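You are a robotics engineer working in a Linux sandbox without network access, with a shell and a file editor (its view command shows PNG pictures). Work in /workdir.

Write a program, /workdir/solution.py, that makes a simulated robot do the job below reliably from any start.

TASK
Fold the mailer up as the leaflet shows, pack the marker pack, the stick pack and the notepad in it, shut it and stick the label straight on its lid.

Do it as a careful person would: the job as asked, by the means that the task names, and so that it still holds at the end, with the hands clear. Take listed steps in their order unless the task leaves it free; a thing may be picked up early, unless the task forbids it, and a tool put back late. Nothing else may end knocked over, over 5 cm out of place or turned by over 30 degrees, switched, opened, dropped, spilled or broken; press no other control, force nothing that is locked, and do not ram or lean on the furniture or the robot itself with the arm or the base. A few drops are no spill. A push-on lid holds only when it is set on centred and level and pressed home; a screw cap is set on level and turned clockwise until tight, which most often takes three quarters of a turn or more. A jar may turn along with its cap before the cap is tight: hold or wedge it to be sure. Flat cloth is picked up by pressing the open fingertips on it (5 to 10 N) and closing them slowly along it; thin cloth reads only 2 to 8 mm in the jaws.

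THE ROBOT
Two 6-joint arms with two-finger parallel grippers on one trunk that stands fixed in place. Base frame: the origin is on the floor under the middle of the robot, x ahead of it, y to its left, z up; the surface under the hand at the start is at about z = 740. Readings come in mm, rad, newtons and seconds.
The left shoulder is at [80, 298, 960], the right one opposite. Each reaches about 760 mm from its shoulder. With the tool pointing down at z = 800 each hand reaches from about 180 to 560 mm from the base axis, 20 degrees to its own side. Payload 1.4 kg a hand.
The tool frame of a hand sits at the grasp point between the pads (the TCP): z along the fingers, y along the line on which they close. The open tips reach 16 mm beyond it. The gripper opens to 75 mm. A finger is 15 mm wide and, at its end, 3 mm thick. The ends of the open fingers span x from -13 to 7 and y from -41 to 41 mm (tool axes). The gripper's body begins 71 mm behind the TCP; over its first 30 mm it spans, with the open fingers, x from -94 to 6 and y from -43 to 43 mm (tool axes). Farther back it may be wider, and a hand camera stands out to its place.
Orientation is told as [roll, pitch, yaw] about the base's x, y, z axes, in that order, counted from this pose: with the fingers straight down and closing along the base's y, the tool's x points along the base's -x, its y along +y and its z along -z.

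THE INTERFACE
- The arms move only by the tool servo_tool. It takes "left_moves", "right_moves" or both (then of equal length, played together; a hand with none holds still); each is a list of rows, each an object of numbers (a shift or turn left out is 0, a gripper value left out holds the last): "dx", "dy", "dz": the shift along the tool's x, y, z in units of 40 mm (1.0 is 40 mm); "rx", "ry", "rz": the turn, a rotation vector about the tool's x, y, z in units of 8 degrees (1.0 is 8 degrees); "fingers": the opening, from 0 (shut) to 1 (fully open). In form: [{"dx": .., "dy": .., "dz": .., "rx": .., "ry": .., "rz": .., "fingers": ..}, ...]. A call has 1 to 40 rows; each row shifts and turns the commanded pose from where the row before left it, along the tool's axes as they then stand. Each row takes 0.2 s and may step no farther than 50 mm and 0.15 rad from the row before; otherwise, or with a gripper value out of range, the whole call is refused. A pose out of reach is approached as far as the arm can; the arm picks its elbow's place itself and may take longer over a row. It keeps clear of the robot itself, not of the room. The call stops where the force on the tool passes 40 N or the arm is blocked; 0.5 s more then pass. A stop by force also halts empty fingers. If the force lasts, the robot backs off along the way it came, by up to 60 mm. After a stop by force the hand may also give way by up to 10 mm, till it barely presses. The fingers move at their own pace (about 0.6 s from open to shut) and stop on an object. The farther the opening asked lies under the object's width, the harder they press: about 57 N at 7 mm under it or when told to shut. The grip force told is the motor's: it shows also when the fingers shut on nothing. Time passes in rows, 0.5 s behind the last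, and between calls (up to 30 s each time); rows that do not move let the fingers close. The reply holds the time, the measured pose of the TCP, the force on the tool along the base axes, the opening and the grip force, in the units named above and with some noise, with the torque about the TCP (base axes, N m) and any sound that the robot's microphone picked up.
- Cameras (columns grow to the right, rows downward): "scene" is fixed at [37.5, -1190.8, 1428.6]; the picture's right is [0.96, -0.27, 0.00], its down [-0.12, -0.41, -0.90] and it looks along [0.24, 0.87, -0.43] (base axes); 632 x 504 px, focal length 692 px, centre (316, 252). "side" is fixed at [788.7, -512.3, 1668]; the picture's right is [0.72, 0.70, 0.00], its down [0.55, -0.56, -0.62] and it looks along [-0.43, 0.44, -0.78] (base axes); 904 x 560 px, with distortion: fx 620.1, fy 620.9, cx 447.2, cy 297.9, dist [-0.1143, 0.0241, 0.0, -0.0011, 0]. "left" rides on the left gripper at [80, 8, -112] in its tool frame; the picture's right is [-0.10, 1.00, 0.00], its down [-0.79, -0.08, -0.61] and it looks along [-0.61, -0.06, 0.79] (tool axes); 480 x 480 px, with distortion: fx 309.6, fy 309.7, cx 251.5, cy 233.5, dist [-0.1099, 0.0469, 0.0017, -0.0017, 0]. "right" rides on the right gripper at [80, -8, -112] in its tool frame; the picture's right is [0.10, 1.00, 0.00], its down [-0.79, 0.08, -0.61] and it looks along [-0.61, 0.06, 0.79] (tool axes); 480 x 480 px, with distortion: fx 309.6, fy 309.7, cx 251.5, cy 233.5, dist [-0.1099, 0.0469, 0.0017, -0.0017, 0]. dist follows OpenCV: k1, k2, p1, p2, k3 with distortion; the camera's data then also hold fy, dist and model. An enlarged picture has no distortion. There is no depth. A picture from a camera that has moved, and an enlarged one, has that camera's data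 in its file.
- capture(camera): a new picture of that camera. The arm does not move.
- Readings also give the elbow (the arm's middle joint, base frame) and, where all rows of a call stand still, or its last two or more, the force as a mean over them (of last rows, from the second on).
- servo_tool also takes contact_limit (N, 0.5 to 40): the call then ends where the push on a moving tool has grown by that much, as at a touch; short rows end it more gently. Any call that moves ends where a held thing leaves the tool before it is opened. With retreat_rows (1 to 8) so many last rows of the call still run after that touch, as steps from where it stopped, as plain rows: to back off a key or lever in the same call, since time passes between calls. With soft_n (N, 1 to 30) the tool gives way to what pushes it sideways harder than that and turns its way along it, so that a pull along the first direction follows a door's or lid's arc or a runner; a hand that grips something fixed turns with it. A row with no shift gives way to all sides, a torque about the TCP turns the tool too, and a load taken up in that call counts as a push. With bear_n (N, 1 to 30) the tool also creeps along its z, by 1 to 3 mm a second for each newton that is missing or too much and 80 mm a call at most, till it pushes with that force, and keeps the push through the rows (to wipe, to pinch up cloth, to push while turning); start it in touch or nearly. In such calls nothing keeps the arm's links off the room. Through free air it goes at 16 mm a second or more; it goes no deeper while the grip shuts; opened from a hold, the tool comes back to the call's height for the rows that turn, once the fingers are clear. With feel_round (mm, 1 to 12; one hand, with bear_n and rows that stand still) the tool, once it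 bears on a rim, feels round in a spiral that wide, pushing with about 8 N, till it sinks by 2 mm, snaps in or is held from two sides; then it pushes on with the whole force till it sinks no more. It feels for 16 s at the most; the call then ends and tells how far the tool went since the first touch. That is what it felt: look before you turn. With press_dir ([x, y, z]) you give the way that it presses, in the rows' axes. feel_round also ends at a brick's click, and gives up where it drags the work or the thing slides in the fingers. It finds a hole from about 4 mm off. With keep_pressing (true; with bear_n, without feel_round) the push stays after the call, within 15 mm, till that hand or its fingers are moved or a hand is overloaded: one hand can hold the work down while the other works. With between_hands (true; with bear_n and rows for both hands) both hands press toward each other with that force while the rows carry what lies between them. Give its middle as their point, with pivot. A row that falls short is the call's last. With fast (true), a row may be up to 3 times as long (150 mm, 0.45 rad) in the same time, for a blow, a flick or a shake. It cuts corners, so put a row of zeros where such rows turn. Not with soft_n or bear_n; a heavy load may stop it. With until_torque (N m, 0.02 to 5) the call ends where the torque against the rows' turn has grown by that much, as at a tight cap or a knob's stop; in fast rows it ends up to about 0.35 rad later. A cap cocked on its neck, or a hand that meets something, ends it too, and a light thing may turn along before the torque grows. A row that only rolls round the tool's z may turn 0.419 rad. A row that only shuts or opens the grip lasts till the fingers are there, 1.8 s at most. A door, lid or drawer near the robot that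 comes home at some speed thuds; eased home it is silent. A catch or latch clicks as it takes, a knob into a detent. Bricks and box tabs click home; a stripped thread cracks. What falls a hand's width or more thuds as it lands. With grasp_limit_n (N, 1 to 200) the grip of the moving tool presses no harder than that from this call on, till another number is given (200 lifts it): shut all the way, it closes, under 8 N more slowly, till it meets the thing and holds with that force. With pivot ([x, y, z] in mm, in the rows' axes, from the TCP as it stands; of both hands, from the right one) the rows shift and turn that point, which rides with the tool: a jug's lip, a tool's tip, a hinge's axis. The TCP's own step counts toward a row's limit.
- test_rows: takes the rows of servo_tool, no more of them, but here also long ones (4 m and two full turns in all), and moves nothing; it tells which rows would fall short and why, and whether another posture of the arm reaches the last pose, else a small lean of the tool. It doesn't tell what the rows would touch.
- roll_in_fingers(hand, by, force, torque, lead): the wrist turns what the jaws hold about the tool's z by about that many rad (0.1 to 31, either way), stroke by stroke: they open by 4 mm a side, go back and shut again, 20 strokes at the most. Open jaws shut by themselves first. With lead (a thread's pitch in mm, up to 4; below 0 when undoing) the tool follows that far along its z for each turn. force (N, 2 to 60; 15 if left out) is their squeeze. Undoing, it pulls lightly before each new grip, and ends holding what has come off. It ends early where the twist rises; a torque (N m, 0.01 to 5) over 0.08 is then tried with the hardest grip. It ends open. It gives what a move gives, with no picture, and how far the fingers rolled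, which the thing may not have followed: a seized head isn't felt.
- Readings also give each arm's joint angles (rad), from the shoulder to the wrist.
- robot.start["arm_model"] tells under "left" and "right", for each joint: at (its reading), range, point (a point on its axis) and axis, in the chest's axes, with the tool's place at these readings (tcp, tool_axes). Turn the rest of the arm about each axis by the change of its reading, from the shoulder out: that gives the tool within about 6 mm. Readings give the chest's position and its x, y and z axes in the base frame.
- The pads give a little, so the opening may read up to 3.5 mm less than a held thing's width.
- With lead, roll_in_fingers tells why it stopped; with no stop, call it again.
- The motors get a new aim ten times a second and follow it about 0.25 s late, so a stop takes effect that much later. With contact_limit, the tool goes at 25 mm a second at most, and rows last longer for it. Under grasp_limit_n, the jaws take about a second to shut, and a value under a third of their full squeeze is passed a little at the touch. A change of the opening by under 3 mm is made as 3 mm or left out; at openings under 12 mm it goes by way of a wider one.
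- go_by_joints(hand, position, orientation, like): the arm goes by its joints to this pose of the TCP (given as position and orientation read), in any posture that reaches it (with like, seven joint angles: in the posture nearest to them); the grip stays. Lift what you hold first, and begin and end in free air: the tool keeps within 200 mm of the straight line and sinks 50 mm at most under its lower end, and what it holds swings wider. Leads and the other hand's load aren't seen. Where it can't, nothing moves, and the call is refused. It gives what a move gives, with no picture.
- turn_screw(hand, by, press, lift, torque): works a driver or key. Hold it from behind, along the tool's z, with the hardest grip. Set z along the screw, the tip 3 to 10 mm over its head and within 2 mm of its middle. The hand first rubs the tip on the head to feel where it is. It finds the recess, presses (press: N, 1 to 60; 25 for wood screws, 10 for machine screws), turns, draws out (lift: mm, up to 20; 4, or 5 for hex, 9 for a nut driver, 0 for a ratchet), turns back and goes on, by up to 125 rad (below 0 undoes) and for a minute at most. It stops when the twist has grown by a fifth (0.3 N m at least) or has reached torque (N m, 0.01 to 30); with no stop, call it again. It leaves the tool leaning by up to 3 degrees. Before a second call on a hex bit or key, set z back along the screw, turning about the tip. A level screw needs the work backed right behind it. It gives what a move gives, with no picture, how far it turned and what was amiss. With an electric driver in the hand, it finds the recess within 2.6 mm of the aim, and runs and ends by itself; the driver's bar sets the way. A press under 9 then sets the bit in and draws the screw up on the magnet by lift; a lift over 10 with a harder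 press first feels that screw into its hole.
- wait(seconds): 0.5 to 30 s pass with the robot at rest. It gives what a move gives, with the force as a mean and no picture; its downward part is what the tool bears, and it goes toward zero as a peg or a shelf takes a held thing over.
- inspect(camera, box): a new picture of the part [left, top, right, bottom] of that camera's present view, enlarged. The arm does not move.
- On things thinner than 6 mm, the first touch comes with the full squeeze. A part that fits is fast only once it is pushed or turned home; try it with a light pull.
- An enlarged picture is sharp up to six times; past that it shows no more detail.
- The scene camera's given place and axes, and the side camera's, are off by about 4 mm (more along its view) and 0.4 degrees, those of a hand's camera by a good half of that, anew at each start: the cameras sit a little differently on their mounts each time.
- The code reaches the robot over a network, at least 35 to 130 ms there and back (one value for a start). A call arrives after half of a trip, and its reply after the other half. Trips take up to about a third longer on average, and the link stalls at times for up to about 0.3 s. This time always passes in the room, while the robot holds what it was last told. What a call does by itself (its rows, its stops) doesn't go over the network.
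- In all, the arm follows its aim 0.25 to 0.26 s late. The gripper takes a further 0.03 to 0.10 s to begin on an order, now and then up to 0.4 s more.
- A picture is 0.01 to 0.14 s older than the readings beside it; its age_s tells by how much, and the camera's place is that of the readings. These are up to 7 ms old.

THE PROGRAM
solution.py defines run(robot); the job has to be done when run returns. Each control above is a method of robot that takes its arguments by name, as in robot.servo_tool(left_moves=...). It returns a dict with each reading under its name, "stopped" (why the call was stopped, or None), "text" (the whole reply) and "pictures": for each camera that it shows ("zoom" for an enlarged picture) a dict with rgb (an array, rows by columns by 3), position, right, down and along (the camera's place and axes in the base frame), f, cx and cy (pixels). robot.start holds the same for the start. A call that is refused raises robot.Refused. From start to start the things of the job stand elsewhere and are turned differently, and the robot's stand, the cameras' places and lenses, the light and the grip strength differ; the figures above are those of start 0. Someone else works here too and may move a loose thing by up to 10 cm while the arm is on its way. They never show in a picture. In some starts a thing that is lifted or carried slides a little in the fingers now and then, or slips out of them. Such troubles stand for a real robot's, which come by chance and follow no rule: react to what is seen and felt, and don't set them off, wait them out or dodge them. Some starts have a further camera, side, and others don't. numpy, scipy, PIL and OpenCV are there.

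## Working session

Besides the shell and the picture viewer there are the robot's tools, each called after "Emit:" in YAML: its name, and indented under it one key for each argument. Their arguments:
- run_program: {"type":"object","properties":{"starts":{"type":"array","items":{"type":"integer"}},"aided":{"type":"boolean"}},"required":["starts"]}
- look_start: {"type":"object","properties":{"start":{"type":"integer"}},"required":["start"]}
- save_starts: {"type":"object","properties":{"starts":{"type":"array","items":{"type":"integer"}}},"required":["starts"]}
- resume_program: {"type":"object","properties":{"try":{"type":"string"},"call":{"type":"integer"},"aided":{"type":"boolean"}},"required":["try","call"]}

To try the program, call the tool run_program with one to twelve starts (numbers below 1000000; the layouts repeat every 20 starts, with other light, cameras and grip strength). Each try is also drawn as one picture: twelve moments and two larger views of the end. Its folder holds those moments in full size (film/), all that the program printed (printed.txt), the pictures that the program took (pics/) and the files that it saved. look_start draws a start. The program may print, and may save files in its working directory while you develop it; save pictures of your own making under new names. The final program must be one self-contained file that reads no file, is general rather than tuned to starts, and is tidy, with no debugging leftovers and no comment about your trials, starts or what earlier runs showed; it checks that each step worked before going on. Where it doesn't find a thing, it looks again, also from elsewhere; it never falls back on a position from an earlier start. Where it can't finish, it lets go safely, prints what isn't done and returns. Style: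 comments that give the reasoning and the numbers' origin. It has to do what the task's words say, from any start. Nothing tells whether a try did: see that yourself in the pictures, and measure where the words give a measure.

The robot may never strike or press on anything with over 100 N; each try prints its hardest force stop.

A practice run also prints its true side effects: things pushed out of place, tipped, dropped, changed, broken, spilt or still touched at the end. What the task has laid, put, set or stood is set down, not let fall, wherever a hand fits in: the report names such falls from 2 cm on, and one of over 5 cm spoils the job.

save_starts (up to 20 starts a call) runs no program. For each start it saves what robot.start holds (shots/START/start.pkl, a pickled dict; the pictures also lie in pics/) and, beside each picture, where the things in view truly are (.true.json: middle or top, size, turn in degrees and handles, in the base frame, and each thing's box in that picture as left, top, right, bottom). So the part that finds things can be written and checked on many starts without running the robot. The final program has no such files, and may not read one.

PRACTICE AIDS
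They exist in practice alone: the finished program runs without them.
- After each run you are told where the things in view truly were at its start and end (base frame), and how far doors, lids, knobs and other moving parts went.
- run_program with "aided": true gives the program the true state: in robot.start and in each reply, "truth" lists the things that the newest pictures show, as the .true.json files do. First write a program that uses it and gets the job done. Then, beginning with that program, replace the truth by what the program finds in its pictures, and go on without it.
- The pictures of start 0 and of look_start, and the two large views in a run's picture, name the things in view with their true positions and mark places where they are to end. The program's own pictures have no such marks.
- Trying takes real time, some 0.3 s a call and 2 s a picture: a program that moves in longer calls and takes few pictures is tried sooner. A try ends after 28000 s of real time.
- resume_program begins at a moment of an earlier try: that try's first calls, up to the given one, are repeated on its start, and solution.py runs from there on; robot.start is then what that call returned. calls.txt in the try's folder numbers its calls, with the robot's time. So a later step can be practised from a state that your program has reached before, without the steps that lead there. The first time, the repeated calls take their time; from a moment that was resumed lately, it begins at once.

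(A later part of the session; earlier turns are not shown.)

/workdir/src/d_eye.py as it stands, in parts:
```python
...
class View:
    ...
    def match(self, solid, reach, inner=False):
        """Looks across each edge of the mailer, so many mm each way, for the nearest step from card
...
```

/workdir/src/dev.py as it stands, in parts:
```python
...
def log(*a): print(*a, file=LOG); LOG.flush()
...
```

```bash
cd /workdir && cat src/e_paths.py src/f_work.py
```

```text
# ------------------------------------------------- the ways of the fingertips

HAND = {-1: 'left', 1: 'right'}       # the hand on each side of the mailer's x
SIGN = {'left': -1, 'right': 1}
SETTING = 8                           # seconds that a crease takes to set while it is held


class Crease:
    """The crease of a panel where it now lies: `out` points along the unfolded panel and `up` is
    the side that it folds to. `along` picks a place on the crease, as on the flat blank."""

    def __init__(self, box, name, along):
        parent, point, axis, _ = PANELS[name]
        rot, shift = box.frames()[parent]
        self.origin = rot @ (vec(*point, 0) * (1 - abs(axis)) + along * abs(axis)) + shift
        self.axis, self.up = rot @ axis, rot[:, 2]
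        self.out = np.cross(self.up, self.axis)

    def radial(self, angle):
        return cos(angle) * self.out + sin(angle) * self.up

    def at(self, angle, radius):
        return self.origin + radius * self.radial(angle)

    def force(self, angle, inward, onward=0.0):
        return onward * self.radial(angle + 90) - inward * self.radial(angle)

    def pad(self, lean, finger, pitch=0.0):
        """Tool axes that turn the pad of one finger toward the crease, the tip ahead. A pitch
        along the crease, away from the robot, lengthens the reach."""
        pointing = cos(pitch) * leaning(-self.out, lean) + sin(pitch) * np.sign(self.axis[0]) * self.axis
        return tool_axes(finger * self.out, pointing)


def peel_path(crease, length, push, finger, top=28, gap=75):
    """No finger gets under the flat card, so a pad pushes against its edge and lifts it by friction."""
    rot = crease.pad(6 if gap > 60 else 10, finger)
    at = lambda angle, radius, *force: Aim(crease.at(angle, radius) - CARD / 2 * Z, rot, gap, finger, crease.force(angle, *force))
    return [at(0, length + 10, 0), at(0, length, min(push, 8), -6), at(0, length, push, -5),
            *[at(angle, length, push, min(push / 4, 0.3 * angle)) for angle in (3, 6, 9, *np.linspace(12, top, int(top / 14)))]]


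def fold_path(crease, length, start, end, finger, gap=75, pitch=0):
    """Wedges the pad under the raised edge, which rides 12 mm above the tip, and goes on with
    the tip on the panel's face."""
    aims = []
    for angle in [start, *range(int(start) + 12, end, 14), end]:
        rot = crease.pad(np.interp(angle, (60, 120), (24, 10)), finger, np.interp(angle, (30, 90), (0, pitch)))
        at = crease.at(angle, length) + 12 * rot[:, 2] if angle < 66 else crease.at(angle, length - 14)
        at[2] = max(at[2], TABLE + 3)
        aims.append(Aim(at + CARD / 2 * crease.radial(angle - 90), rot, np.interp(angle, (90, 140), (gap, min(gap, 55))), finger,
                        crease.force(angle, np.interp(angle, (30, 65), (3, 0)), 2)))
    return [aims[0].but(15 * crease.out, push=0 * Z)] + aims


def lift_path(box, sign):
    """Wedges the pad under a side flap's peeled edge and pushes the flap upright. It curls on
    the way, so the tip draws in."""
    crease = Crease(box, named('outer', sign), 0)
    return [Aim(crease.at(angle, radius), crease.pad(lean, -sign), 75, -sign, crease.force(angle, push, push))
            for angle, radius, lean, push in ((0.5, 152, 26, 0), (0.5, 128, 26, 2), (10, 122, 26, 1.5), (25, 116, 26, 1),
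                                              (45, 108, 22, 1), (65, 98, 15, 1), (82, 90, 8, 1))]


def wall_grips(box, side):
    """A hand reaches in over its own side and pinches the front wall."""
    across, ahead, _ = box.axes.T
    return [Aim(Crease(box, 'front', SIGN[side] * x).at(box.folds['front'], 45), tool_axes(finger * ahead, leaning(-SIGN[side] * across, pitch)),
                26, box=box.without('front')) for x, pitch in ((62, 35), (46, 48), (40, 15)) for finger in (1, -1)]


def twist_path(crease, radius, angles, slant, finger):
    """The jaws hold a panel at this radius and turn it. They point along the crease, downward,
    slanted toward the crease by so many degrees."""
    along = crease.axis * -np.sign(crease.axis[2] or 1)
    aims = []
    for angle in angles:
        rot = tool_axes(finger * crease.radial(angle + 90), cos(slant) * along - sin(slant) * crease.radial(angle))
        aims.append(Aim(crease.at(angle, radius) + 16 * rot[:, 2], rot, -10))
    return aims


def raise_path(box, sign, start, end, last=37):
    """The jaws hold a standing back ear and turn it, and with it the back wall, about the
    wall's crease. The tool ends at the tilt `last`; past 40 degrees its camera would meet the
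    front wall."""
    aims, (across, ahead, _) = [], box.axes.T
    for angle in np.linspace(start, end, int((end - start) / 8) + 2):
        tcp = Crease(box.but({'back': angle}), named('back ear', sign), 104).at(92, 42)
        rot = tool_axes(-across, leaning(ahead, last + angle - end))
        aims.append(Aim(tcp + 16 * rot[:, 2] + 12 * ahead * (angle > start), rot, -10, push=-3 * Z * (angle > start)))
    return aims


def roll_path(box, sign):
    """The fingertips raise a side flap's outer wall; any higher, they would only curl the flap. The
    outer finger keeps that wall up while the inner one turns the inner wall down over the ears. The
    tool ends tilted so far that the edge of its body, 87 mm behind the tips, can press on the roll."""
    across, ahead, _ = box.axes.T

    def aim(x, z, lean, pitch, gap, push=0.0):
        rot = turn(ahead, sign * lean) @ tool_axes(-across, leaning(ahead, pitch))
        return Aim(box.at(sign * x, 34, z), rot, gap, sign, -push * sign * across)

    return [aim(235, 30, 45, 40, 8), aim(190, 30, 45, 40, 8, 1), aim(167, 47, 45, 42, 10, 1), aim(141, 68, 45, 46, 16, 1.5),
            aim(113, 82, 45, 50, 32, 2), aim(94, 91, 45, 50, 45, 2), aim(76, 95, 45, 50, 54, 2), aim(62, 84, 40, 50, 60, 2),
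            aim(57, 66, 22, 50, 54, 1), aim(61, 50, 5, 50, 46), aim(70, 38, 0, 50, 36), aim(84, 31, 0, 50, 22), aim(94, 29, 0, 50, 13)]


def back_ear_path(box, sign, start=12, end=155):
    return fold_path(Crease(box, named('back ear', sign), 90), 60, start, end, -sign, pitch=22)


def tray_paths(box):
    """For each hand, the aims that take the most reach or room while the tray is folded."""
    paths = {}
    for sign, side in HAND.items():
        ear = Crease(box.but({'front': 88}), named('front ear', sign), -108)
        peels = peel_path(Crease(box, named('back ear', sign), 90), 60, 6, -sign), peel_path(Crease(box, named('top', sign), 0), 70, 9, -sign)
        paths[side] = [*roll_path(box, sign)[:5], lift_path(box, sign)[0], *back_ear_path(box, sign)[::3], peels[0][2], peels[1][0],
                       *twist_path(ear, 40, (20, 150), 0, sign), *raise_path(box, sign, 0, 32, 42)[::5]]
    return paths


def wing_twist(box, sign, end=105, pitch=50):
    crease, start = Crease(box, named('wing', sign), 207), box.folds[named('wing', sign)]
    return twist_path(crease, 38, np.linspace(start, end, 9), pitch, sign)


def wing_squeeze(box, sign, gap=15, pitch=55):
    """From the side, the near finger ploughs a half-folded wing on past square. By then the far
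    finger lies behind the lid, so that shutting the jaws folds the wing on."""
    crease = Crease(box, named('wing', sign), 198)
    rot = tool_axes(sign * crease.up, leaning(-crease.out, pitch))

    def aim(out, up, rise, opening, push=0.0):
        return Aim(crease.origin + out * crease.out + up * crease.up + rise * Z, rot, opening, sign, -push * crease.out)

    return [aim(62, 28, 0, 50), aim(36, 30, 0, 50), aim(22, 40, 0, 56, 2), aim(6, 44, 6, 58, 2), aim(-12, 42, 14, 58, 2),
            aim(-26, 36, 14, 48, 2), aim(-28, gap - CARD / 2, 14, gap, 2)]


def flap_paths(box):
    """The right jaws take the tuck flap and turn it level, which is as far as the wrist goes; then
    they fold it on by pushing the lid back, and draw the lid upright again. Folded to 120
    degrees the flap keeps the spring that holds the lid shut."""
    plans = []
    for slant, x in ((28, 25), (15, 35), (40, 40)):
        def aim(lid, angle, tilt=None, gap=-10):
            then = box.but({'lid': lid, 'flap': angle})
            crease = Crease(then, 'flap', x)
            tilt = angle if tilt is None else tilt
            rot = tool_axes(crease.radial(tilt + 90), -sin(slant) * box.axes[:, 0] - cos(slant) * crease.radial(tilt))
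            return Aim(crease.at(angle, 30), rot, gap, box=then.without('flap'))
        first = aim(box.folds['lid'], box.folds['flap'], max(box.folds['flap'], 22))
        plans.append([first.but(-45 * first.rot[:, 2], gap=46), first, aim(0, 40), aim(-5, 66), aim(-12, 92),
                      *[aim(lean, 84 - lean) for lean in (-24, -36, -20, -4, 14, 2)]])
    return plans


def shut_paths(box, more=0):
    """The right jaws straddle the ridge between lid and flap: the far fingertip pushes the lid down
    while the near one keeps the flap turned in past the 103 degrees at which it clears the
    front wall, by so many `more`. The flap's spring would squeeze the tray out of the jaws, so the far
    tip moves toward the hinge early on, where it bears harder. Once the flap is in, the near finger
    swings out and the far one goes on alone."""
    (across, ahead, _), plans = box.axes.T, []
    for slant, x in ((42, 20), (30, 20)):
        def axes(lean):
            return turn(across, lean) @ tool_axes(-ahead, leaning(-across, slant))

        def aim(lid, lean, gap):
            crease, flap = Crease(box.but({'lid': lid}), 'flap', x), np.interp(lid, (22, 42), (111, 114 + more))
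            near = crease.at(flap, (gap * cos(lid - lean) - CARD) / sin(flap)) + CARD / 2 * crease.radial(flap - 90)
            return Aim(near, axes(lean), gap, 1, -2.5 * sin(lid) * Z).seen_from(-1)

        ridge, ahead_by = Crease(box, 'flap', x), max(box.folds['lid'] - 2, 0)
        path = [Aim(ridge.at(0, rise) - 6 * ridge.up, axes(lean + ahead_by), 46, -1, -push * Z)
                for rise, lean, push in ((45, 16, 0), (15, 12, 1), (-3, 8, 2))]
        for lid, lean, gap in ((17, 5, 46), (22, -2, 50), (29, -7, 57), (42, 7, 57), (54, 20, 57), (64, 29, 57)):
            late = max(0, min(ahead_by + 17, 54) - lid)     # a lid that hangs forward is taken where it is
            path.append(aim(lid + late, lean + late, gap))
        path += [Aim(box.at(x, y, z), axes(lean), opening, -1, -5 * Z - 1.5 * ahead)
                 for y, z, lean, opening in ((-4, 94, 20, 57), (-7, 85, 8, 75), (-10, 68, 5, 75))]
        plans.append(path)
    return plans


def flap_edge(box, x=0):
    return Crease(box, 'flap', x).at(box.folds['flap'], 59)


def reopen_paths(box):
    """The near pad of the right jaws pushes the flap's edge up and back. That force has far more leverage
    on the lid's hinge than on the flap's, so it raises the lid. A crease keeps some 0.6 of the way that
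    it is held bent, so the lid has to go well past upright."""
    (across, ahead, _), plans = box.axes.T, []
    for share, (slant, lean, x) in itertools.product((1, 0.5, 0), ((42, 42, 20), (30, 42, 20), (30, 56, 20), (42, 56, 40))):
        rot, path = turn(across, lean) @ tool_axes(-ahead, leaning(-across, slant)), []
        for lid in np.linspace(box.folds['lid'], -share * (0.4 * box.folds['lid'] + 9), 7):
            then = box.but({'lid': lid})
            path.append(Aim(flap_edge(then, x) + 22 * rot[:, 2], rot, 75, 1, -1.5 * rot[:, 1], box=then.without('flap', 'lid')))
        before = path[0].but(12 * rot[:, 1], push=0 * Z)
        plans.append([before.but(-50 * rot[:, 2]), before, *path])
    return plans


# ------------------------------------------------ what the hands do again and again

class Worker:
    def __init__(self, rig, room, eyes):
        self.rig, self.room, self.eyes = rig, room, eyes
        self.holding = room.holding

    @property
    def box(self):
        return self.room.box

    def look(self, expected=None):
        """Measures the mailer's place anew, and those folds that may have changed."""
        self.eyes.track(expected or {})

    def achieve(self, what, done, attempt, tries=4):
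        """Repeats an attempt, which is told how many have failed, till it has worked."""
        for failed in range(tries):
            if done():
                return
            attempt(failed)
        if not done():
            raise Unfinished(f'could not {what}')

    def press(self, aims, force):
        """Brings fingertips that stand over the card down on it with this force. The height is
        known to about 5 mm and an arm gives 1 mm for 2.5 N, so that goes in steps."""
        self.rig.move({side: aim.but(-3 * Z) for side, aim in aims.items()}, step=15)
        for _ in range(2):
            self.rig.move({side: aim.but(push=-force * Z) for side, aim in aims.items()}, step=15)
            aims = {side: aim.but(np.clip((self.rig.arms[side].force[2] - force) / 2.5, -4, 4) * Z)
                    for side, aim in aims.items()}
        self.holding |= {side: aim.but(push=-force * Z) for side, aim in aims.items()}

    def bear(self, side, aim, force, tries=6):
        """Goes on down from an aim, 2 mm at most a step, till the hand bears with this force."""
        arm = self.rig.arms[side]
        for share in np.minimum(1, -aim.push[2] / force + np.arange(1, tries + 1) / 3):
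            aim = aim.but(np.clip((arm.force[2] + aim.push[2]) / 4, -2, 2) * Z, push=-share * force * Z)
            self.rig.go(side, aim, step=6)
        return aim

    def reach(self, side, aim, **options):
        """Takes a hand to where its work begins, and the other one, if idle, out of the way."""
        if self.room.clearance(side, [aim], touching=0) < -12 and self.rig.arms[side].reaches([aim]):
            raise Unfinished(f'the {side} hand has no room')
        if not self.room.travel(side, aim, apart=120, **options):
            raise Unfinished(f'the {side} hand was held up')

    def fingertip(self, side, tracks, work=(), push=-20 * Z, leans=(20, 38)):
        """Aims for the shut fingers along one of these lists of points, the earlier the better, leaning
        away from the aims `work` of the other hand; and the room that they have."""
        other = self.rig.arms[OTHER[side]].sweep(work)

        def aims(index, lean, way, camera):
            return [Aim(point, turn(vec(sin(way), -cos(way), 0), lean) @ turn(Z, camera) @ DOWN) for point in tracks[index]]

        @functools.cache
        def room(choice):
            return self.room.clearance(side, [aim.but(push=push) for aim in aims(*choice)], [self.box], other)

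        def worth(choice):      # 25 mm are room enough; an upright hand presses more steadily
            return min(room(choice), 25) - abs(choice[1]) / 10 - 6 * choice[0]

        ways = [(0, 0), *itertools.product(leans, range(0, 360, 45))]
        choice = max(((index, *way, camera) for index in range(len(tracks)) for way in ways for camera in range(-90, 91, 45)), key=worth)
        for _ in range(2):
            index, lean, way, camera = choice
            choice = max(((index, lean + a, way + b, camera + c) for a in (0, -6, 6) for b in (0, -16, 16) for c in (0, -16, 16)), key=worth)
        return aims(*choice), room(choice)

    def hold(self, side, spots, work, force=24, brace=0 * Z, height=CARD):
        """Presses the mailer on the table, where the hand has room to push sideways by `brace` too."""
        (aim,), _ = self.fingertip(side, [[self.box.at(*spot, height)] for spot in spots], work, brace - force * Z)
        self.reach(side, aim.but(25 * Z))
        self.press({side: aim}, force)

    def let_go(self, *sides):
        aims = {side: self.holding.pop(side).but(push=0 * Z) for side in sides}
        if aims:
            self.rig.move({side: [aim.but(4 * Z), aim.but(30 * Z)] for side, aim in aims.items()}, step=20)

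    def pinch(self, side, aim, gap, force, by=45):
        """Takes a standing panel between the jaws and tells if it is there: card reads 2 to 3 mm."""
        self.reach(side, aim.but(-by * aim.rot[:, 2], gap=gap))
        self.rig.go(side, aim.but(gap=gap), step=20)
        self.rig.go(side, aim, grasp_limit_n=force)
        self.rig.wait(1)
        self.holding[side] = aim
        return self.rig.arms[side].gap > 1

    def withdraw(self, side, gap=30, by=45):
        """Takes the push off and opens the jaws, so that they take nothing along, and draws them out."""
        aim = self.rig.arms[side].aim.but(push=0 * Z)
        self.holding.pop(side, None)
        self.rig.go(side, aim, aim.but(gap=gap), grasp_limit_n=200)
        self.rig.go(side, aim.but(-by * aim.rot[:, 2], gap=gap), step=20)

    def stand_clear(self):
        """Lets go of everything, and takes both hands out to their sides."""
        for side in list(self.holding):
            self.withdraw(side, max(26, self.rig.arms[side].aim.gap))
        for side in [*OTHER, 'left']:       # the right one may have stood in the left one's way
            if np.linalg.norm(self.rig.arms[side].here().at - self.room.park(side).at) > 30:
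                self.room.travel(side, self.room.park(side), apart=0)


# ------------------------------------------------------------ sliding the mailer


def footprint(box):
    """Points around each panel, as seen from above."""
    return np.vstack([hull + share * (np.roll(hull, 1, 0) - hull) for hull in box.hulls() for share in (0, 0.25, 0.5, 0.75)])


def pose_of(box):
    return vec(box.x, box.y, box.yaw)


class Mover(Worker):
    best_place = vec(385, 15, -90)      # the middle of where both arms reach all the work

    def free_map(self):
        """How far each cell is from clutter, the robot's column and the things."""
        column = np.linalg.norm(MAP[..., :2], axis=-1) - 90
        return np.min([self.room.clutter, column] + [thing.flat_gap(MAP) for thing in self.room.things.values()], axis=0)

    def tracks(self, poses):
        """Where the mailer's footprint lies at each of these poses."""
        x, y, _ = self.box.local(footprint(self.box)).T
        c, s = cos(poses[:, 2:]), sin(poses[:, 2:])
        return np.stack([poses[:, :1] + c * x - s * y, poses[:, 1:2] + s * x + c * y], -1)

    def place_for(self, paths, most=800):
        """The place near to the best one where the mailer lies free, its base on the table, and the
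        hands have 12 mm of room for paths(box). All is reckoned as a cost in mm of distance, and lack
        of room costs `most` at worst. No fingertip finds a footing where the table ends just
        before the front wall's edge."""
        room, free = self.room, self.free_map()
        poses = self.best_place + np.array(list(itertools.product(range(-75, 46, 10), range(-75, 241, 15), range(-35, 29, 7))))
        cost = np.linalg.norm((poses - self.best_place) * (2, 1, 5), axis=1) + 0.6 * np.maximum(35 - on_map(free, self.tracks(poses)).min(1), 0) ** 2
        cost += 20 * np.maximum(room.edge + 80 + 100 * abs(cos(poses[:, 2])) - poses[:, 0], 0)
        if self.box.folds['front'] < 30:
            cost += 100 * (abs(poses[:, 0] - 129 - room.edge - 5) < 20)
        best = cost.min() + most, cost.argmin()
        for index in np.argsort(cost):
            if cost[index] < best[0]:
                gap = self.room_for(paths, Mailer(*poses[index], self.box.folds), 12 - np.sqrt((best[0] - cost[index]) / 2))
                best = min(best, (cost[index] + 2 * max(12 - gap, 0) ** 2, index))
        return Mailer(*poses[best[1]], self.box.folds)

    def room_for(self, paths, box, floor=0):
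        """The hands' least room on paths(box); the count ends early once it is under the floor."""
        least = np.inf
        for side, aims in paths(box).items():
            if least > floor:
                least = min(least, self.room.clearance(side, aims, floor=floor))
        return least

    def route(self, goal):
        """Poses from the mailer's present one to the goal: by way of one of many chance places for
        turning, either way round, whichever keeps clear and on the table and is short."""
        chance, free, start = np.random.default_rng(0), self.free_map(), pose_of(self.box)
        shares, found = np.linspace(0, 1, 13)[:, None], []
        for spread in [0] + [70] * 400:
            end = vec(goal.x, goal.y, start[2] + wrap(goal.yaw - start[2]))
            end[2] -= 360 * np.sign(end[2] - start[2]) * (spread > 0 and chance.random() < 0.25)
            first, second = (start + share * (end - start) + chance.normal(0, spread, 3) * (1, 1, 0.2) for share in (1 / 3, 2 / 3))
            poses = np.vstack([a + shares[1:] * (b - a) for a, b in ((start, first), (first, second), (second, end))])
            tracks = self.tracks(np.vstack([start, poses]))
            middle = tracks.mean(1)
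            crowding = np.maximum(25 - on_map(free, tracks).min(1), 0) + np.maximum(0, [self.room.edge + 110 - middle[:, 0], middle[:, 0] - 540]).sum(0)
            found.append((np.linalg.norm(np.diff(tracks, axis=0), axis=2).mean(1).sum() + 10 * crowding.max() + 2 * crowding.sum(), poses))
        return min(found, key=lambda own: own[0])[1]

    def grip_for(self, poses, force=10):
        """Paths for a fingertip of each hand, on card that lies flat on the table all the way and
        well apart, so that they steer the mailer's turn."""
        box, room = self.box, self.room
        grid = np.array(list(itertools.product(range(-220, 221, 22), range(-110, 300, 22))), float)
        flat = [PANELS[name][3] for name, (rot, shift) in box.frames().items() if rot[2, 2] > 0.998 and box.local(shift)[2] < 8]
        around = [grid + step for step in vec((18, 18), (18, -18), (-18, 18), (-18, -18))]
        spots = grid[np.all([np.any([outline_distance(own, outline) == 0 for outline in flat], 0) for own in around], 0)]
        tracks = np.array([[Mailer(*pose).at(*spot, CARD) for pose in poses] for spot in spots])
        tracks = tracks[tracks[..., 0].min(1) > room.edge + 25]
        apart = (tracks[:, None, :, 1] - tracks[None, :, :, 1]).min(2)
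        ease = lambda y: -np.maximum(np.linalg.norm(tracks[..., :2] - (60, y), axis=2).max(1) - 400, 0) - abs(tracks[..., 0] - 380).max(1) / 4
        worth = np.minimum(apart, 240) + ease(300)[:, None] + ease(-300)[None]
        boxes = [Mailer(*pose, box.folds) for pose in poses]
        for rank in np.argsort(-worth, axis=None)[:240:4]:
            for pitch, lean, swing in ((12, 0, 0), (0, 0, 60), (0, 18, 0), (25, 22, 0)):
                paths = {side: [Aim(at, turn(X, lean * SIGN[side]) @ turn(Y, -pitch) @ turn(Z, swing * SIGN[side]) @ DOWN, box=own,
                                    push=-force * Z + 0.3 * force * way / max(np.linalg.norm(way), 1))
                                for at, way, own in zip(tracks[index], np.diff(tracks[index], axis=0, prepend=tracks[index, :1]), boxes)]
                         for side, index in zip(('left', 'right'), np.unravel_index(rank, worth.shape))}
                if all(room.clearance(side, [path[i]], other=self.rig.arms[OTHER[side]].sweep([paths[OTHER[side]][i]])) > 8
                       for i in (0, -1, len(poses) // 2) for side, path in paths.items()):
                    return paths
        return None

    def stroke(self, paths):
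        """Slides the mailer under the fingertips. The soft wrists trail, so at the end they are sent
        on by what they read to be short."""
        rig, firsts = self.rig, {side: path[0].but(push=0 * Z) for side, path in paths.items()}
        for side, aim in firsts.items():
            if not self.room.travel(side, aim.but(25 * Z)):
                raise Unfinished(f'the {side} hand was held up')
        self.press(firsts, -paths['left'][0].push[2])
        ends = {side: rig.arms[side].here().at + path[-1].at - path[0].at for side, path in paths.items()}
        going = rig.move({side: [aim.but(self.holding[side].at - path[0].at) for aim in path[1:]] for side, path in paths.items()}, step=20)
        for _ in range(2 * going):
            rig.move({side: rig.arms[side].aim.but(np.clip(end - rig.arms[side].here().at, -15, 15) * (1, 1, 0))
                      for side, end in ends.items()}, step=10)
        self.holding |= {side: rig.arms[side].here().but(gap=0) for side in paths}
        self.let_go(*paths)

    def lies_at(self, goal, within):
        return np.hypot(goal.x - self.box.x, goal.y - self.box.y) < within and abs(wrap(goal.yaw - self.box.yaw)) < 0.3 * within

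    def drag_to(self, goal, within=10):
        """The fingertips slip as well, so the mailer follows them only part of the way."""
        share, weights = 0.75, vec(1, 1, 3)     # a degree counts as 3 mm
        for _ in range(12):
            if self.lies_at(goal, within):
                return
            start = pose_of(self.box)
            changes = np.vstack([0 * start, self.route(goal) - start])
            length = np.linalg.norm(np.diff(changes, axis=0) * weights, axis=1).cumsum()
            for most in (150, 90, 50):
                part = changes[np.linspace(0, min(np.searchsorted(length, most) + 1, len(length)), 7).round().astype(int)]
                paths = self.grip_for(start + part / share)
                if paths:
                    self.stroke(paths)
                    break
            else:
                return
            self.room.box = self.box.moved(dict(zip(POSE, part[-1])))
            self.look()
            meant, gone = part[-1] * weights, (pose_of(self.box) - start) * weights
            gone[2] = wrap(gone[2] / 3) * 3
            share = np.clip(share * (1 + gone @ meant / (meant @ meant)) / 2, 0.5, 1)

    def lead_to(self, goal, within):
        """Once the front wall stands, one hand leads the mailer by it, borne up a little so that it slides easily.
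        It goes as much of the way as it has room for, and then takes a new grip."""
        for _ in range(6):
            if self.lies_at(goal, within):
                return
            boxes = [Mailer(*pose, self.box.folds) for pose in np.vstack([pose_of(self.box), self.route(goal)])[::4]]
            for count in (10, 7, 4, 2):
                ways = {side: self.room.best(side, list(zip(*[wall_grips(box, side) for box in boxes[:count]])), enough=8) for side in OTHER}
                side = max(ways, key=lambda side: ways[side][1])
                if ways[side][1] > 0:
                    break
            if ways[side][1] < -8:
                return
            path = [aim.but(gap=-10) for aim in ways[side][0]]
            if self.pinch(side, path[0], 26, 40):
                self.room.make_way(side, path, 60)
                self.rig.go(side, *[aim.but(3 * Z) for aim in path], path[-1], step=12, degrees=3)
                self.room.box = boxes[count - 1]
            self.withdraw(side, 26)
            self.look()

    def make_room(self, paths):
        """Slides the mailer to a better place if the hands lack reach or room for paths(box)."""
        for within in (10, 6):
            if self.room_for(paths, self.box) < 2:
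                (self.lead_to if self.box.folds['front'] > 70 else self.drag_to)(self.place_for(paths), within)
```

```bash
cd /workdir && cat src/k_main.py src/dev.py && cat lg.sh vis.py
```

```text
# -------------------------------------------------------------- the whole job

def job(*team):
    """The steps in the leaflet's order. Each of them can be taken up again from where it broke off."""
    folder, packer, closer, shutter, labeller = (kind(*team) for kind in (Folder, Packer, Closer, Shutter, Labeller))
    step = functools.partial
    return {
        'find the things': team[2].survey,
        'lay the blank out': packer.lay_out,
        'raise the front wall': folder.front_wall,
        **{f'turn the {side} front ear in': step(folder.front_ear, sign) for sign, side in HAND.items()},
        **{f'turn the {side} back ear in': step(folder.back_ear, sign) for sign, side in HAND.items()},
        **{f'lift the {side} side flap': step(folder.side_flap, sign) for sign, side in HAND.items()},
        'raise the back wall and roll the side walls in': folder.walls,
        **{f'pack the {name}': step(packer.pack, name) for name in PACKS},
        **{f'fold the {side} wing': step(closer.wing, sign) for sign, side in HAND.items()},
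        'shut the lid': lambda: shutter.tuck_in(labeller.needs(shutter.best_place)),
        'lay the label on the lid': labeller.stick,
        'press the label down': labeller.smooth,
        'check the mailer': labeller.check}


def see_through(step, worker, tries=3):
    """Where a step breaks off, the hands let go, the mailer is measured anew, and the step is taken up again."""
    for failed in range(tries):
        try:
            if failed and worker.box:
                worker.look({name: angle for name, angle in worker.box.folds.items() if angle % 90})
            step()
            return True
        except Exception as why:        # whatever it is, the hands have to let go safely
            print('Broke off:', why)
            worker.stand_clear()
    return False


def run(robot):
    rig = Rig(robot)
    room = Room(rig)
    team = rig, room, Eyes(rig, room)
    worker, steps = Worker(*team), job(*team)
    left = list(itertools.dropwhile(lambda name: see_through(steps[name], worker), steps))
    worker.stand_clear()
    print('Not done: ' + '; '.join(left) if left else 'The mailer is folded, packed, shut and labelled.')
import pickle, os, sys, time, io, traceback
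np.set_printoptions(precision=1, suppress=True, linewidth=200)
LOG = open('log.txt', 'w') if not globals().get('OFFLINE') else sys.stdout
def log(*a): print(*a, file=LOG); LOG.flush()
def I(v): return '(' + ','.join(str(int(round(x))) for x in v) + ')'
TRUE = {'front wall': 'front', 'back wall': 'back', 'lid': 'lid', 'tuck flap': 'flap'}
for w, m in (('left', '-'), ('right', '+')):
    TRUE.update({f'{w} front ear': 'front ear' + m, f'{w} back ear': 'back ear' + m, f'{w} outer wall': 'outer' + m,
                 f'{w} wall top': 'top' + m, f'{w} inner wall': 'inner' + m, f'{w} lid wing': 'wing' + m})
class Spy:
    """wraps the robot: counts calls, follows the truth"""
    def __init__(s, robot):
        s.robot = robot; s.n = 0; s.start = robot.start; s.box = Mailer(0, 0, 0); s.Refused = robot.Refused; s.tilt = 0; s.things = {}
        s.note(robot.start)
    def note(s, r):
        for t in r.get('truth') or []:
            n = t['name']; s.things[n] = t
            if n == 'mailer': s.box.x, s.box.y, s.box.yaw, s.tilt = *t['centre'][:2], t['yaw'], t['tilt']
            elif 'now' in t: s.box.folds[TRUE.get(n[7:], n[7:])] = t['now']
    def state(s, b=None):
        b = b or s.box
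        return f"[{b.x:.0f},{b.y:.0f},{b.yaw:.0f}{' t%d' % s.tilt if s.tilt and b is s.box else ''}] " + ' '.join(f"{k.replace(' ear', 'E')}={v:.0f}" for k, v in b.folds.items() if abs(v) > 1 and (abs(v - 90) > 4 or k in ('lid', 'flap', 'wing+', 'wing-') or b.folds['inner+'] + b.folds['inner-'] < 120))
    def __getattr__(s, name):
        if name.startswith('__'): raise AttributeError(name)
        def call(**kw):
            r = getattr(s.robot, name)(**kw); s.n += 1; s.note(r); return r
        return call
class Enough(BaseException): pass
class DevRig(Rig):
    verbose = False; prev = {}
    def changes(s):
        b = s.robot.box; now = {'at': (round(b.x), round(b.y), round(b.yaw), s.robot.tilt), **{k: round(v) for k, v in b.folds.items()}}
        t = s.robot.things.get('label')
        if t: now['L'] = I((*t['centre'], t['yaw'], t['tilt'], *t['foot_top_z']))
        out = ' '.join(f"{k.replace(' ear', 'E')}={v}".replace(', ', ',') for k, v in now.items() if s.prev.get(k, 0) != v); s.prev = now
        return out
    def move(s, paths, *a_, **kw):
        last = {side: ([path] if isinstance(path, Aim) else path)[-1] for side, path in paths.items()}
        miss = max(s.arms[side].joints_for(a)[1] for side, a in last.items())
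        ok = super().move(paths, *a_, **kw); b = s.room.box or s.robot.box; r = s.reply
        if s.verbose or not ok or miss > 1 or 'leant' in r['text']:
            g = arms_gap(*[a.sweep() for a in s.arms.values()]); here = {side: s.arms[side].here(a.finger).at for side, a in last.items()}
            txt = ' '.join(f"{side[0]}{I(b.local(here[side]))} e{I((here[side] - a.at) @ b.axes)} F{I(s.arms[side].force @ b.axes)} o{s.arms[side].gap:.0f}" for side, a in last.items())
            log(f"  {'.' if ok and miss <= 1 and 'leant' not in r['text'] and g > -8 else ''}#{s.robot.n} {sys._getframe(1).f_code.co_name if sys._getframe(1).f_code.co_name != 'go' else sys._getframe(2).f_code.co_name}", txt, f'HANDS{g:.0f}' if g < 0 else '', f'IK{miss:.0f}' if miss > 1 else '', s.words()[:90], '>', s.changes())
        return ok
    limit = 1e9
    def take(s, r):
        if s.robot.n > s.limit: raise Enough
        if r.get('stopped'): log(f'  #{s.robot.n} STOP:', str(r['stopped'])[:100])
        for l in r['text'].split('\n'):
            if 'out of reach' in l: log(f'  #{s.robot.n} SHORT', l.replace('out of reach, approached as far as the arm can', '')[:130], '<'.join(f.name for f in traceback.extract_stack()[-7:-2][::-1] if f.name not in ('move', 'go')), {k[0]: I(np.degrees(a.chain.solve(*a.chain.pose(vec(*r[k + '_joint angles'])[MOVING]), vec(*r[k + '_joint angles'])[MOVING])[0])) for k, a in s.arms.items()})
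        return super().take(r)
    def touch(s, side, aim, *a, **kw):
        v, s.verbose = s.verbose, False; out = super().touch(side, aim, *a, **kw); s.verbose = v
        log(f'  .#{s.robot.n} touch', side, None if out is None else round(out.at[2] - TABLE, 1))
        return out
    def words(s): return ' | '.join(l[:110] for l in s.reply['text'].split('\n') if not l.startswith(('left_', 'right_', 'chest', 'clock', 'left joints', 'right joints', 'stops so far', 'stopped')))
REC = []
_locate, _find_in_tray = locate, find_in_tray
class DevEyes(Eyes):
    tag = ''
    def take(s, name, *a, **k):
        v = super().take(name, *a, **k); spy = s.rig.robot
        v.name, v.tag, v.n, v.truth, v.things, v.tilt = name, s.tag, spy.n, spy.box.but({}), dict(spy.things), spy.tilt; REC.append(v)
        return v
    def locate(s, boxes, loose, views):
        spy = s.rig.robot; t = spy.box.but({}); t0 = time.process_time()
        b, share = _locate(boxes, loose, views)
        LOOKS.append(dict(tag=s.tag, n=spy.n, box=boxes[0], boxes=boxes, expected={k: boxes[0].folds[k] for k in loose}, views=views, truth=t, tilt=spy.tilt, got=b))
        e = t.local(b.at(0, 0)); bad = [k for k in PANELS if abs(b.folds[k] - t.folds[k]) > 4 and k not in loose]
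        log(f" #{spy.n} look{len(views)} [{t.x:.0f},{t.y:.0f},{t.yaw:.0f}{' t%d' % spy.tilt if spy.tilt else ''}] e{I(e[:2])}{wrap(b.yaw - t.yaw):+.1f} sh{share:.2f} " + ' '.join(f"{k.replace(' ear', 'E')}={t.folds[k]:.0f}{b.folds[k] - t.folds[k]:+.0f}" for k in [*loose, *bad]))
        return b, share
    def track(s, *a):
        try: super().track(*a)
        finally: slim()
    def see_in_tray(s, view, name, lift):
        t = s.rig.robot.things.get(name); b = s.rig.robot.box; view.tag = 'tray ' + name; view.box = s.room.box; f = _find_in_tray(s.room.box, view, name, lift)
        log(f" #{s.rig.robot.n} {name} in tray", t and f"true {I(b.local(vec(*t['centre'])))} turn {wrap(2 * (t['yaw'] - b.yaw)) / 2:.0f} tilt {t['tilt']}", 'seen', f and f"{I(s.room.box.local(f.at(0, 0))[:2])} {f.yaw - s.room.box.yaw:.0f}")
        return f
    def seek_pack(s, name, *a, **k):
        f = super().seek_pack(name, *a, **k); t = s.rig.robot.things.get(name)
        if not f: log(f' #{s.rig.robot.n} {name} NOT FOUND')
        elif t: log(f" #{s.rig.robot.n} {name} seen {I((f.x, f.y, f.yaw))} err {I((f.x - t['centre'][0], f.y - t['centre'][1], wrap(2 * (f.yaw - t['yaw'])) / 2))} z{t['centre'][2] - 740:.0f} t{t['tilt']}")
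        return f
LOOKS = []
def slim():
    for v in REC:
        if isinstance(v.rgb, np.ndarray):
            vars(v).pop('layers', None); v.maps = {}; v.rgb, v.hidden = Png(v.rgb), Png(v.hidden)
def finish(rig, room, eyes):
    Worker(rig, room, eyes).stand_clear()
    for n in eyes.fixed: eyes.take(n, room.box.at(0, 0, 60), 170)
    spy = rig.robot; t = spy.things['label']; log('LABEL', I(spy.box.local(vec(*t['centre']))), 'turn', wrap(t['yaw'] - spy.box.yaw), 'tilt', t['tilt'], t['foot_top_z'], spy.state())
STEPS = 'survey lay front fe- fe+ be- be+ sf- sf+ walls marker stick notepad w- w+ shut label smooth check end'.split()
def after(name, last=None): return STEPS[STEPS.index(name) + 1:last and STEPS.index(last) + 1]
def drive(robot, steps, source=None):
    t0 = time.time(); spy = Spy(robot)
    if source:
        rig, room, eyes, old = fetch(source, robot); rig.robot = spy; vars(spy).update(n=old.n, box=old.box, things=old.things); spy.note(robot.start)
        if not hasattr(room, 'tabs'): room.tabs = {s: 2 * (room.box.folds[named('top', s)] > 70) for s in HAND}
    else:
        rig = DevRig(spy); room = rig.room = Room(rig); eyes = DevEyes(rig, room)
    globals().update(locate=eyes.locate, find_in_tray=lambda box, *a: eyes.see_in_tray(*a))
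    rig.verbose = True; globals()['print'] = lambda *a, _p=__builtins__['print'] if isinstance(__builtins__, dict) else __builtins__.print, **k: _p(*a, **k) if k else log('!!', *a, *[traceback.format_exc()[-700:] for e in a if isinstance(e, Exception) and not isinstance(e, Unfinished)])
    fns = dict(zip(STEPS, [*job(rig, room, eyes).values(), lambda: finish(rig, room, eyes)])); worker = Worker(rig, room, eyes)
    try:
        for name in steps:
            eyes.tag = name if isinstance(name, str) else 'x'
            if not see_through(fns[name] if isinstance(name, str) else lambda: name(rig, room, eyes), worker): log('UNFINISHED', name); break
            log(f'== {eyes.tag} done, call {spy.n}, {time.time() - t0:.0f}s real, cpu {time.process_time():.0f}, clock {rig.reply["clock"]:.0f}')
            slim(); store('cp_' + eyes.tag, (rig, room, eyes, spy), robot)
    except Enough: log('ENOUGH')
    except Exception:
        log('CRASH', traceback.format_exc()[-900:])
    finally:
        store('looks', LOOKS, robot); store('rec', [v for v in REC if v.tag != 'survey' and not any(v in l['views'] for l in LOOKS)], robot)
View.__getstate__ = lambda s: {**{k: v for k, v in vars(s).items() if k not in ('layers', 'card_map')}, 'maps': {}}
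class Png:
    def __init__(s, a): s.data = cv2.imencode('.png', a)[1].tobytes()
    def __reduce__(s): return Decode, (s.data,)
class Saver(pickle.Pickler):
    def persistent_id(s, o):
        if isinstance(o, type) and globals().get(o.__name__) is o: return o.__name__
        if o is s.robot or o is getattr(s.robot, 'Refused', s): return '@robot' if o is s.robot else '@refused'
    def reducer_override(s, o):
        if isinstance(o, np.ndarray) and o.dtype == np.uint8 and o.size > 1e5: return Decode, (Png(o).data,)
        return NotImplemented
class Decode:
    def __new__(cls, data): return cv2.imdecode(np.frombuffer(data, np.uint8), -1)
class Loader(pickle.Unpickler):
    def persistent_load(s, n): return s.robot if n == '@robot' else getattr(s.robot, 'Refused', None) if n == '@refused' else globals()[n]
def store(name, obj, robot):
    with open(name + '.pkl', 'wb') as f: p = Saver(f); p.robot = robot; p.dump(obj)
def fetch(path, robot=NotImplemented):
    u = Loader(open('/workdir/runs/' + path + '.pkl', 'rb')); u.robot = robot; return u.load()
#!/bin/bash
# lg.sh RUN START [from-regex] [to-regex]; collapses repeats. env W width, T lines
cd /workdir; d=runs/$(printf %03d $((10#$1)))_start$2
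python3 - "$d" "${3:-.}" "${4:-NEVER}" <<'P' | cut -c1-${W:-170} | head -${T:-45}
import sys,re
L=open(sys.argv[1]+'/log.txt').read().split('\n'); on=False; seen={}
for l in L:
    on=on or re.search(sys.argv[2],l)
    if not on or l.startswith("  .") and not __import__("os").environ.get("V"): continue
    if l.startswith('=='): seen={}
    if l.startswith('  #') and ('SHORT' in l or 'STOP' in l or not VERB if (VERB:=bool(__import__('os').environ.get('V'))) or 1 else 0):
        k=re.sub(r'[-\d.]+','',l)[:24]; seen[k]=seen.get(k,0)+1
        if seen[k]>2 and not VERB: continue
    print(l.replace('the arm ','').replace('; the commanded pose is no','').replace('stopped in ','').replace('<attempt<achieve',''))
    if re.search(sys.argv[3],l): break
P
import glob,types
OFFLINE=True
for f in sorted(glob.glob('/workdir/src/[a-c]_*.py'))+['/workdir/src/d_eye.py','/workdir/src/d_find.py']+sorted(glob.glob('/workdir/src/[e-k]_*.py'))+['/workdir/src/dev.py']: exec(compile(open(f).read(),f,'exec'))
def bgr(v,size=480):
    im=v.rgb[:,:,::-1].copy(); im[v.hidden>0,0]=np.minimum(255,im[v.hidden>0,0].astype(int)+60)
    k=size/im.shape[1]; return cv2.resize(im,None,fx=k,fy=k,interpolation=cv2.INTER_AREA if k<1 else cv2.INTER_CUBIC),k
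def dots(im,k,pix,col,r=14):
    for p in pix: cv2.circle(im,tuple(int(x*16) for x in (p+.5)*k-.5),r,col,-1,cv2.LINE_AA,4)
def draw(v,thing=None,reach=3,size=480,text=''):
    im,k=bgr(v,size)
    if thing is not None:
        s=Solid(thing); i,l,w,f=v.match(s,reach)[:4]; pix=v.project(s.place(i,l))
        dots(im,k,pix[np.isnan(f)],(0,0,255)); dots(im,k,pix[abs(f)<1.5],(255,255,255)); dots(im,k,pix[abs(f)>=1.5],(255,0,255))
    out=np.zeros((size,size,3),np.uint8); out[:min(size,im.shape[0])]=im[:size]; cv2.putText(out,text,(3,14),0,.5,(0,255,255),1); return out
def sheet(ims,cols,name='v/a.png'):
    ims=ims+[ims[0]*0]*(-len(ims)%cols); cv2.imwrite('/workdir/'+name,np.vstack([np.hstack(ims[i:i+cols]) for i in range(0,len(ims),cols)]))
def runs(n): return sorted([d.split('/')[-1] for d in glob.glob(f'/workdir/runs/{n:03d}_*')],key=lambda d:int(d.split('start')[1]))
```

```bash
cd /workdir && ls runs/115_start122 && tail -5 runs/115_start122/calls.txt | cut -c1-300 && V=1 T=70 W=200 ./lg.sh 115 122 '#88[5-9]' '#92[0-9]'
```

```text
calls.txt
cp_x.pkl
film
film.png
log.txt
looks.pkl
pics
printed.txt
rec.pkl
solution.py
999 1826.9 s wait
1000 1827.0 s capture
1001 1827.2 s inspect
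1002 1827.4 s inspect
1003 1839.2 s servo_tool
  .#885 bear l(-61,-62,46) e(1,3,-1) F(-1,1,11) o3    > 
  .#886 bear l(-61,-62,46) e(1,3,-2) F(-2,-2,10) o3    > 
  .#887 travel r(79,-48,234) e(-1,-3,-1) F(1,-4,-2) o75    > flap=55
 #891 look3 [437,26,-74] e(0,2)-0.1 sh0.92 lid=-4-1
  .#892 travel r(20,83,234) e(0,0,-1) F(0,-4,-2) o46    > 
  .#893 shut r(21,77,207) e(1,-4,1) F(0,0,1) o46    > lid=-2 flap=72
  #894 shut r(22,74,176) e(2,-6,-11) F(-1,3,0) o46  IK2  > lid=9
  .#895 shut r(1,78,229) e(-19,41,66) F(13,-3,37) o45    > at=(439,27,-75,0) front=87 lid=37 flap=46 top+=90
  .#896 withdraw r(0,77,233) e(-20,40,70) F(1,-4,-1) o46    > at=(441,29,-76,1) front=88 lid=20 flap=55 inner-=91
  .#897 withdraw r(58,64,267) e(-9,31,51) F(-1,0,-2) o46    > lid=6
  .#898 withdraw l(-47,-58,57) e(15,11,10) F(0,0,-3) o26    > at=(440,29,-76,0) front=89
  .#899 withdraw l(-88,-59,114) e(14,9,10) F(0,0,-2) o26    > 
  .#900 travel l(-77,-76,319) e(-3,-4,10) F(-3,-2,-3) o26    > top+=89 inner+=90
  .#904 travel r(111,-101,267) e(-1,1,1) F(1,3,2) o46    > 
 #908 look4 [440,29,-76] e(1,1)+0.1 sh0.86 lid=6+0 flap=55-0
  .#909 travel r(310,-238,189) e(-1,-4,-1) F(0,0,1) o46    > 
  .#910 travel l(-67,-58,86) e(13,6,9) F(0,-1,2) o26    > 
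  .#911 pinch l(-30,-56,60) e(16,9,14) F(-3,-1,1) o26    > 
  .#912 pinch l(-28,-56,61) e(18,9,14) F(-2,0,2) o2    > at=(450,30,-77,0) lid=4
  .#914 bear l(-28,-55,60) e(18,10,13) F(4,3,0) o2    > 
  .#915 bear l(-29,-55,59) e(17,9,13) F(-4,-2,12) o2    > 
  .#916 bear l(-30,-55,59) e(16,10,12) F(0,0,7) o2    > 
  .#917 travel r(81,-53,234) e(0,-3,-1) F(1,-5,-3) o46    > 
 #921 look3 [450,30,-77] e(0,2)-0.4 sh0.89 lid=4+0
```

```bash
cd /workdir && cat > k10.py <<'E'
import re,glob,numpy as np,collections
res=collections.defaultdict(list)
for f in glob.glob('runs/10[56]_*/log.txt'):
    last={}
    for l in open(f):
        m=re.match(r'\s+\.?#(\d+) (\w+) (.*)',l)
        if not m or m[2] in('look2','look3','look4','look1','STOP','SHORT','touch'): continue
        for s,e in re.findall(r'([lr])\([-\d,]+\) e\(([-\d,]+)\)',m[3]):
            d=np.linalg.norm(eval(e))
            if m[2]=='travel' and s in last: res[last[s][0]].append((last[s][1],f[5:17],m[1]))
            last[s]=(m[2],d)
for k,v in res.items():
    a=np.array([x[0] for x in v]); print(k,len(a),np.percentile(a,[50,90,99,100]).round(0),[(round(x[0]),x[1],x[2]) for x in sorted(v)[::-1][:4] if x[0]>10])
E
python3 k10.py
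```

```text
travel 3673 [  3.   5.   8. 369.] [(369, '105_start111', '189'), (290, '106_start132', '692'), (200, '105_start117', '1025'), (193, '105_start111', '893')]
carry 208 [2. 5. 8. 9.] []
let_go 443 [ 2.  5. 11. 28.] [(28, '105_start111', '187'), (24, '106_start121', '206'), (19, '105_start100', '955'), (17, '106_start121', '202')]
peel 128 [4. 5. 7. 8.] []
attempt 169 [ 3.  5.  8. 89.] [(89, '105_start111', '190')]
withdraw 332 [2. 4. 6. 8.] []
roll 48 [ 7. 11. 12. 12.] [(12, '105_start116', '477'), (12, '105_start105', '606'), (11, '105_start117', '543'), (11, '106_start129', '560')]
shut 24 [2. 5. 7. 8.] []
pick 23 [2. 4. 5. 5.] []
stick 23 [ 3.  7. 11. 12.] [(12, '105_start110', '991')]
nudge 18 [ 3.  5.  9. 10.] [(10, '105_start116', '620')]
```

```bash
cd /workdir && V=1 T=50 W=200 ./lg.sh 106 123 '== w\+' '== shut'
```

```text
== w+ done, call 850, 1653s real, cpu 113, clock 1402
  .#851 travel l(-313,-163,188) e(3,-5,-2) F(1,0,2) o26    > 
  .#852 travel r(90,-69,81) e(2,-5,-3) F(-1,3,-1) o26    > 
  .#853 pinch r(63,-65,45) e(1,0,-2) F(2,-2,2) o26    > 
  .#854 pinch r(61,-62,45) e(-1,2,-2) F(2,1,2) o3    > at=(443,10,-92,0) inner+=92
  .#856 lead_to r(82,-56,45) e(0,0,-2) F(1,-2,2) o3    > at=(428,6,-76,0)
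  .#857 withdraw r(61,-67,44) e(-1,-2,-2) F(0,-1,1) o26    > 
  .#858 withdraw r(86,-63,83) e(-2,1,-1) F(-1,0,-2) o26    > 
  .#859 travel l(3,-17,197) e(29,15,-5) F(-7,-6,-5) o26    > 
  .#863 travel l(-353,-61,190) e(-3,-4,0) F(1,2,0) o26    > 
  .#864 travel r(116,-110,127) e(1,1,-1) F(0,2,-1) o26    > 
 #868 look4 [428,6,-76] e(1,2)-0.4 sh0.78 
  .#869 travel l(-81,-66,74) e(-2,-2,-3) F(-2,-2,1) o26    > 
  .#870 pinch l(-46,-64,47) e(0,1,0) F(-2,-1,1) o26    > 
  .#871 pinch l(-43,-61,48) e(3,3,1) F(-3,-2,2) o2    > at=(431,8,-75,0)
  .#873 bear l(-44,-62,47) e(2,3,1) F(1,1,8) o2    > 
  .#874 bear l(-44,-62,47) e(2,3,0) F(3,1,1) o2    > 
  .#875 bear l(-46,-63,45) e(0,2,-1) F(-4,-2,20) o2    > 
  .#876 travel r(117,-76,190) e(1,2,-2) F(0,-3,-1) o26    > 
 #880 look3 [431,8,-75] e(0,2)-0.3 sh0.86 lid=0-0
  .#881 travel r(45,51,257) e(-1,1,-2) F(1,-5,-2) o46    > 
  .#882 pinch r(25,65,219) e(0,0,-2) F(1,0,1) o46    > 
  .#883 pinch r(25,62,215) e(0,-3,-6) F(1,-5,0) o2    > at=(432,8,-75,0) flap=20
  .#885 fold_flap r(26,109,176) e(1,2,6) F(2,-7,4) o2    > lid=-25 flap=115
  .#887 fold_flap r(25,6,192) e(0,2,1) F(-1,4,0) o2    > front=91 lid=13 flap=69
  .#889 fold_flap r(25,32,194) e(0,2,0) F(3,-3,2) o2    > front=90 lid=2 flap=81
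  .#890 withdraw r(23,31,190) e(-2,1,-4) F(1,-2,1) o46    > flap=64
  .#891 withdraw r(45,-9,196) e(-2,0,-2) F(-1,1,-3) o46    > 
  .#892 travel r(113,-82,270) e(-1,4,0) F(0,-3,-2) o46    > back=91
 #896 look3 [432,8,-75] e(1,1)-0.3 sh0.88 flap=64-1 lid=2+1
  .#897 travel r(18,59,234) e(-2,-1,-2) F(1,-6,-1) o46    > 
  .#898 shut r(19,61,206) e(-1,0,-1) F(0,-5,0) o46    > lid=8 flap=82
  .#899 shut r(18,60,188) e(-2,-3,0) F(0,-6,3) o46    > lid=10 flap=106
  .#900 shut r(15,37,166) e(-5,3,3) F(1,5,5) o46    > lid=15 flap=115
  .#901 withdraw l(-43,-64,47) e(3,3,1) F(-2,-1,2) o26    > 
  .#902 withdraw l(-99,-68,91) e(-1,-2,-2) F(2,2,-1) o26    > 
  .#903 shut r(15,38,154) e(-5,5,4) F(0,-4,5) o50    > lid=17
  .#904 shut r(14,34,140) e(-6,4,6) F(0,-4,6) o58    > lid=21
  .#905 shut r(16,12,123) e(-4,-5,0) F(-1,2,5) o57    > at=(431,6,-75,0) lid=44 flap=112
  .#906 shut r(18,-1,106) e(-2,-6,-6) F(-1,3,2) o57    > at=(431,4,-75,0) lid=60 flap=111
  .#907 shut r(20,-7,95) e(0,-6,-7) F(-1,1,1) o57    > at=(433,4,-75,0) lid=71 flap=108
  .#908 shut r(20,-8,88) e(0,-4,-6) F(1,-2,3) o57    > at=(439,5,-75,0) lid=77 flap=100
  .#909 shut r(23,-9,79) e(3,-2,-6) F(0,-1,3) o75    > lid=84 flap=96
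  .#910 shut r(22,-16,67) e(2,-6,-1) F(4,-5,15) o75    > at=(436,4,-76,0) front=89 lid=91 flap=88
  .#911 bear r(23,-16,67) e(3,-6,-3) F(2,-1,12) o75    > 
  .#912 bear r(24,-17,66) e(4,-7,-5) F(2,0,15) o75    > 
  .#913 bear r(24,-17,66) e(4,-7,-5) F(2,1,14) o75    > 
  .#914 bear r(24,-17,65) e(4,-7,-5) F(2,1,16) o75    > 
  .#916 shut r(21,-10,156) e(1,0,-2) F(0,0,-2) o75    > 
  .#917 travel l(-149,57,159) e(1,2,-1) F(-1,-4,0) o26    > 
```

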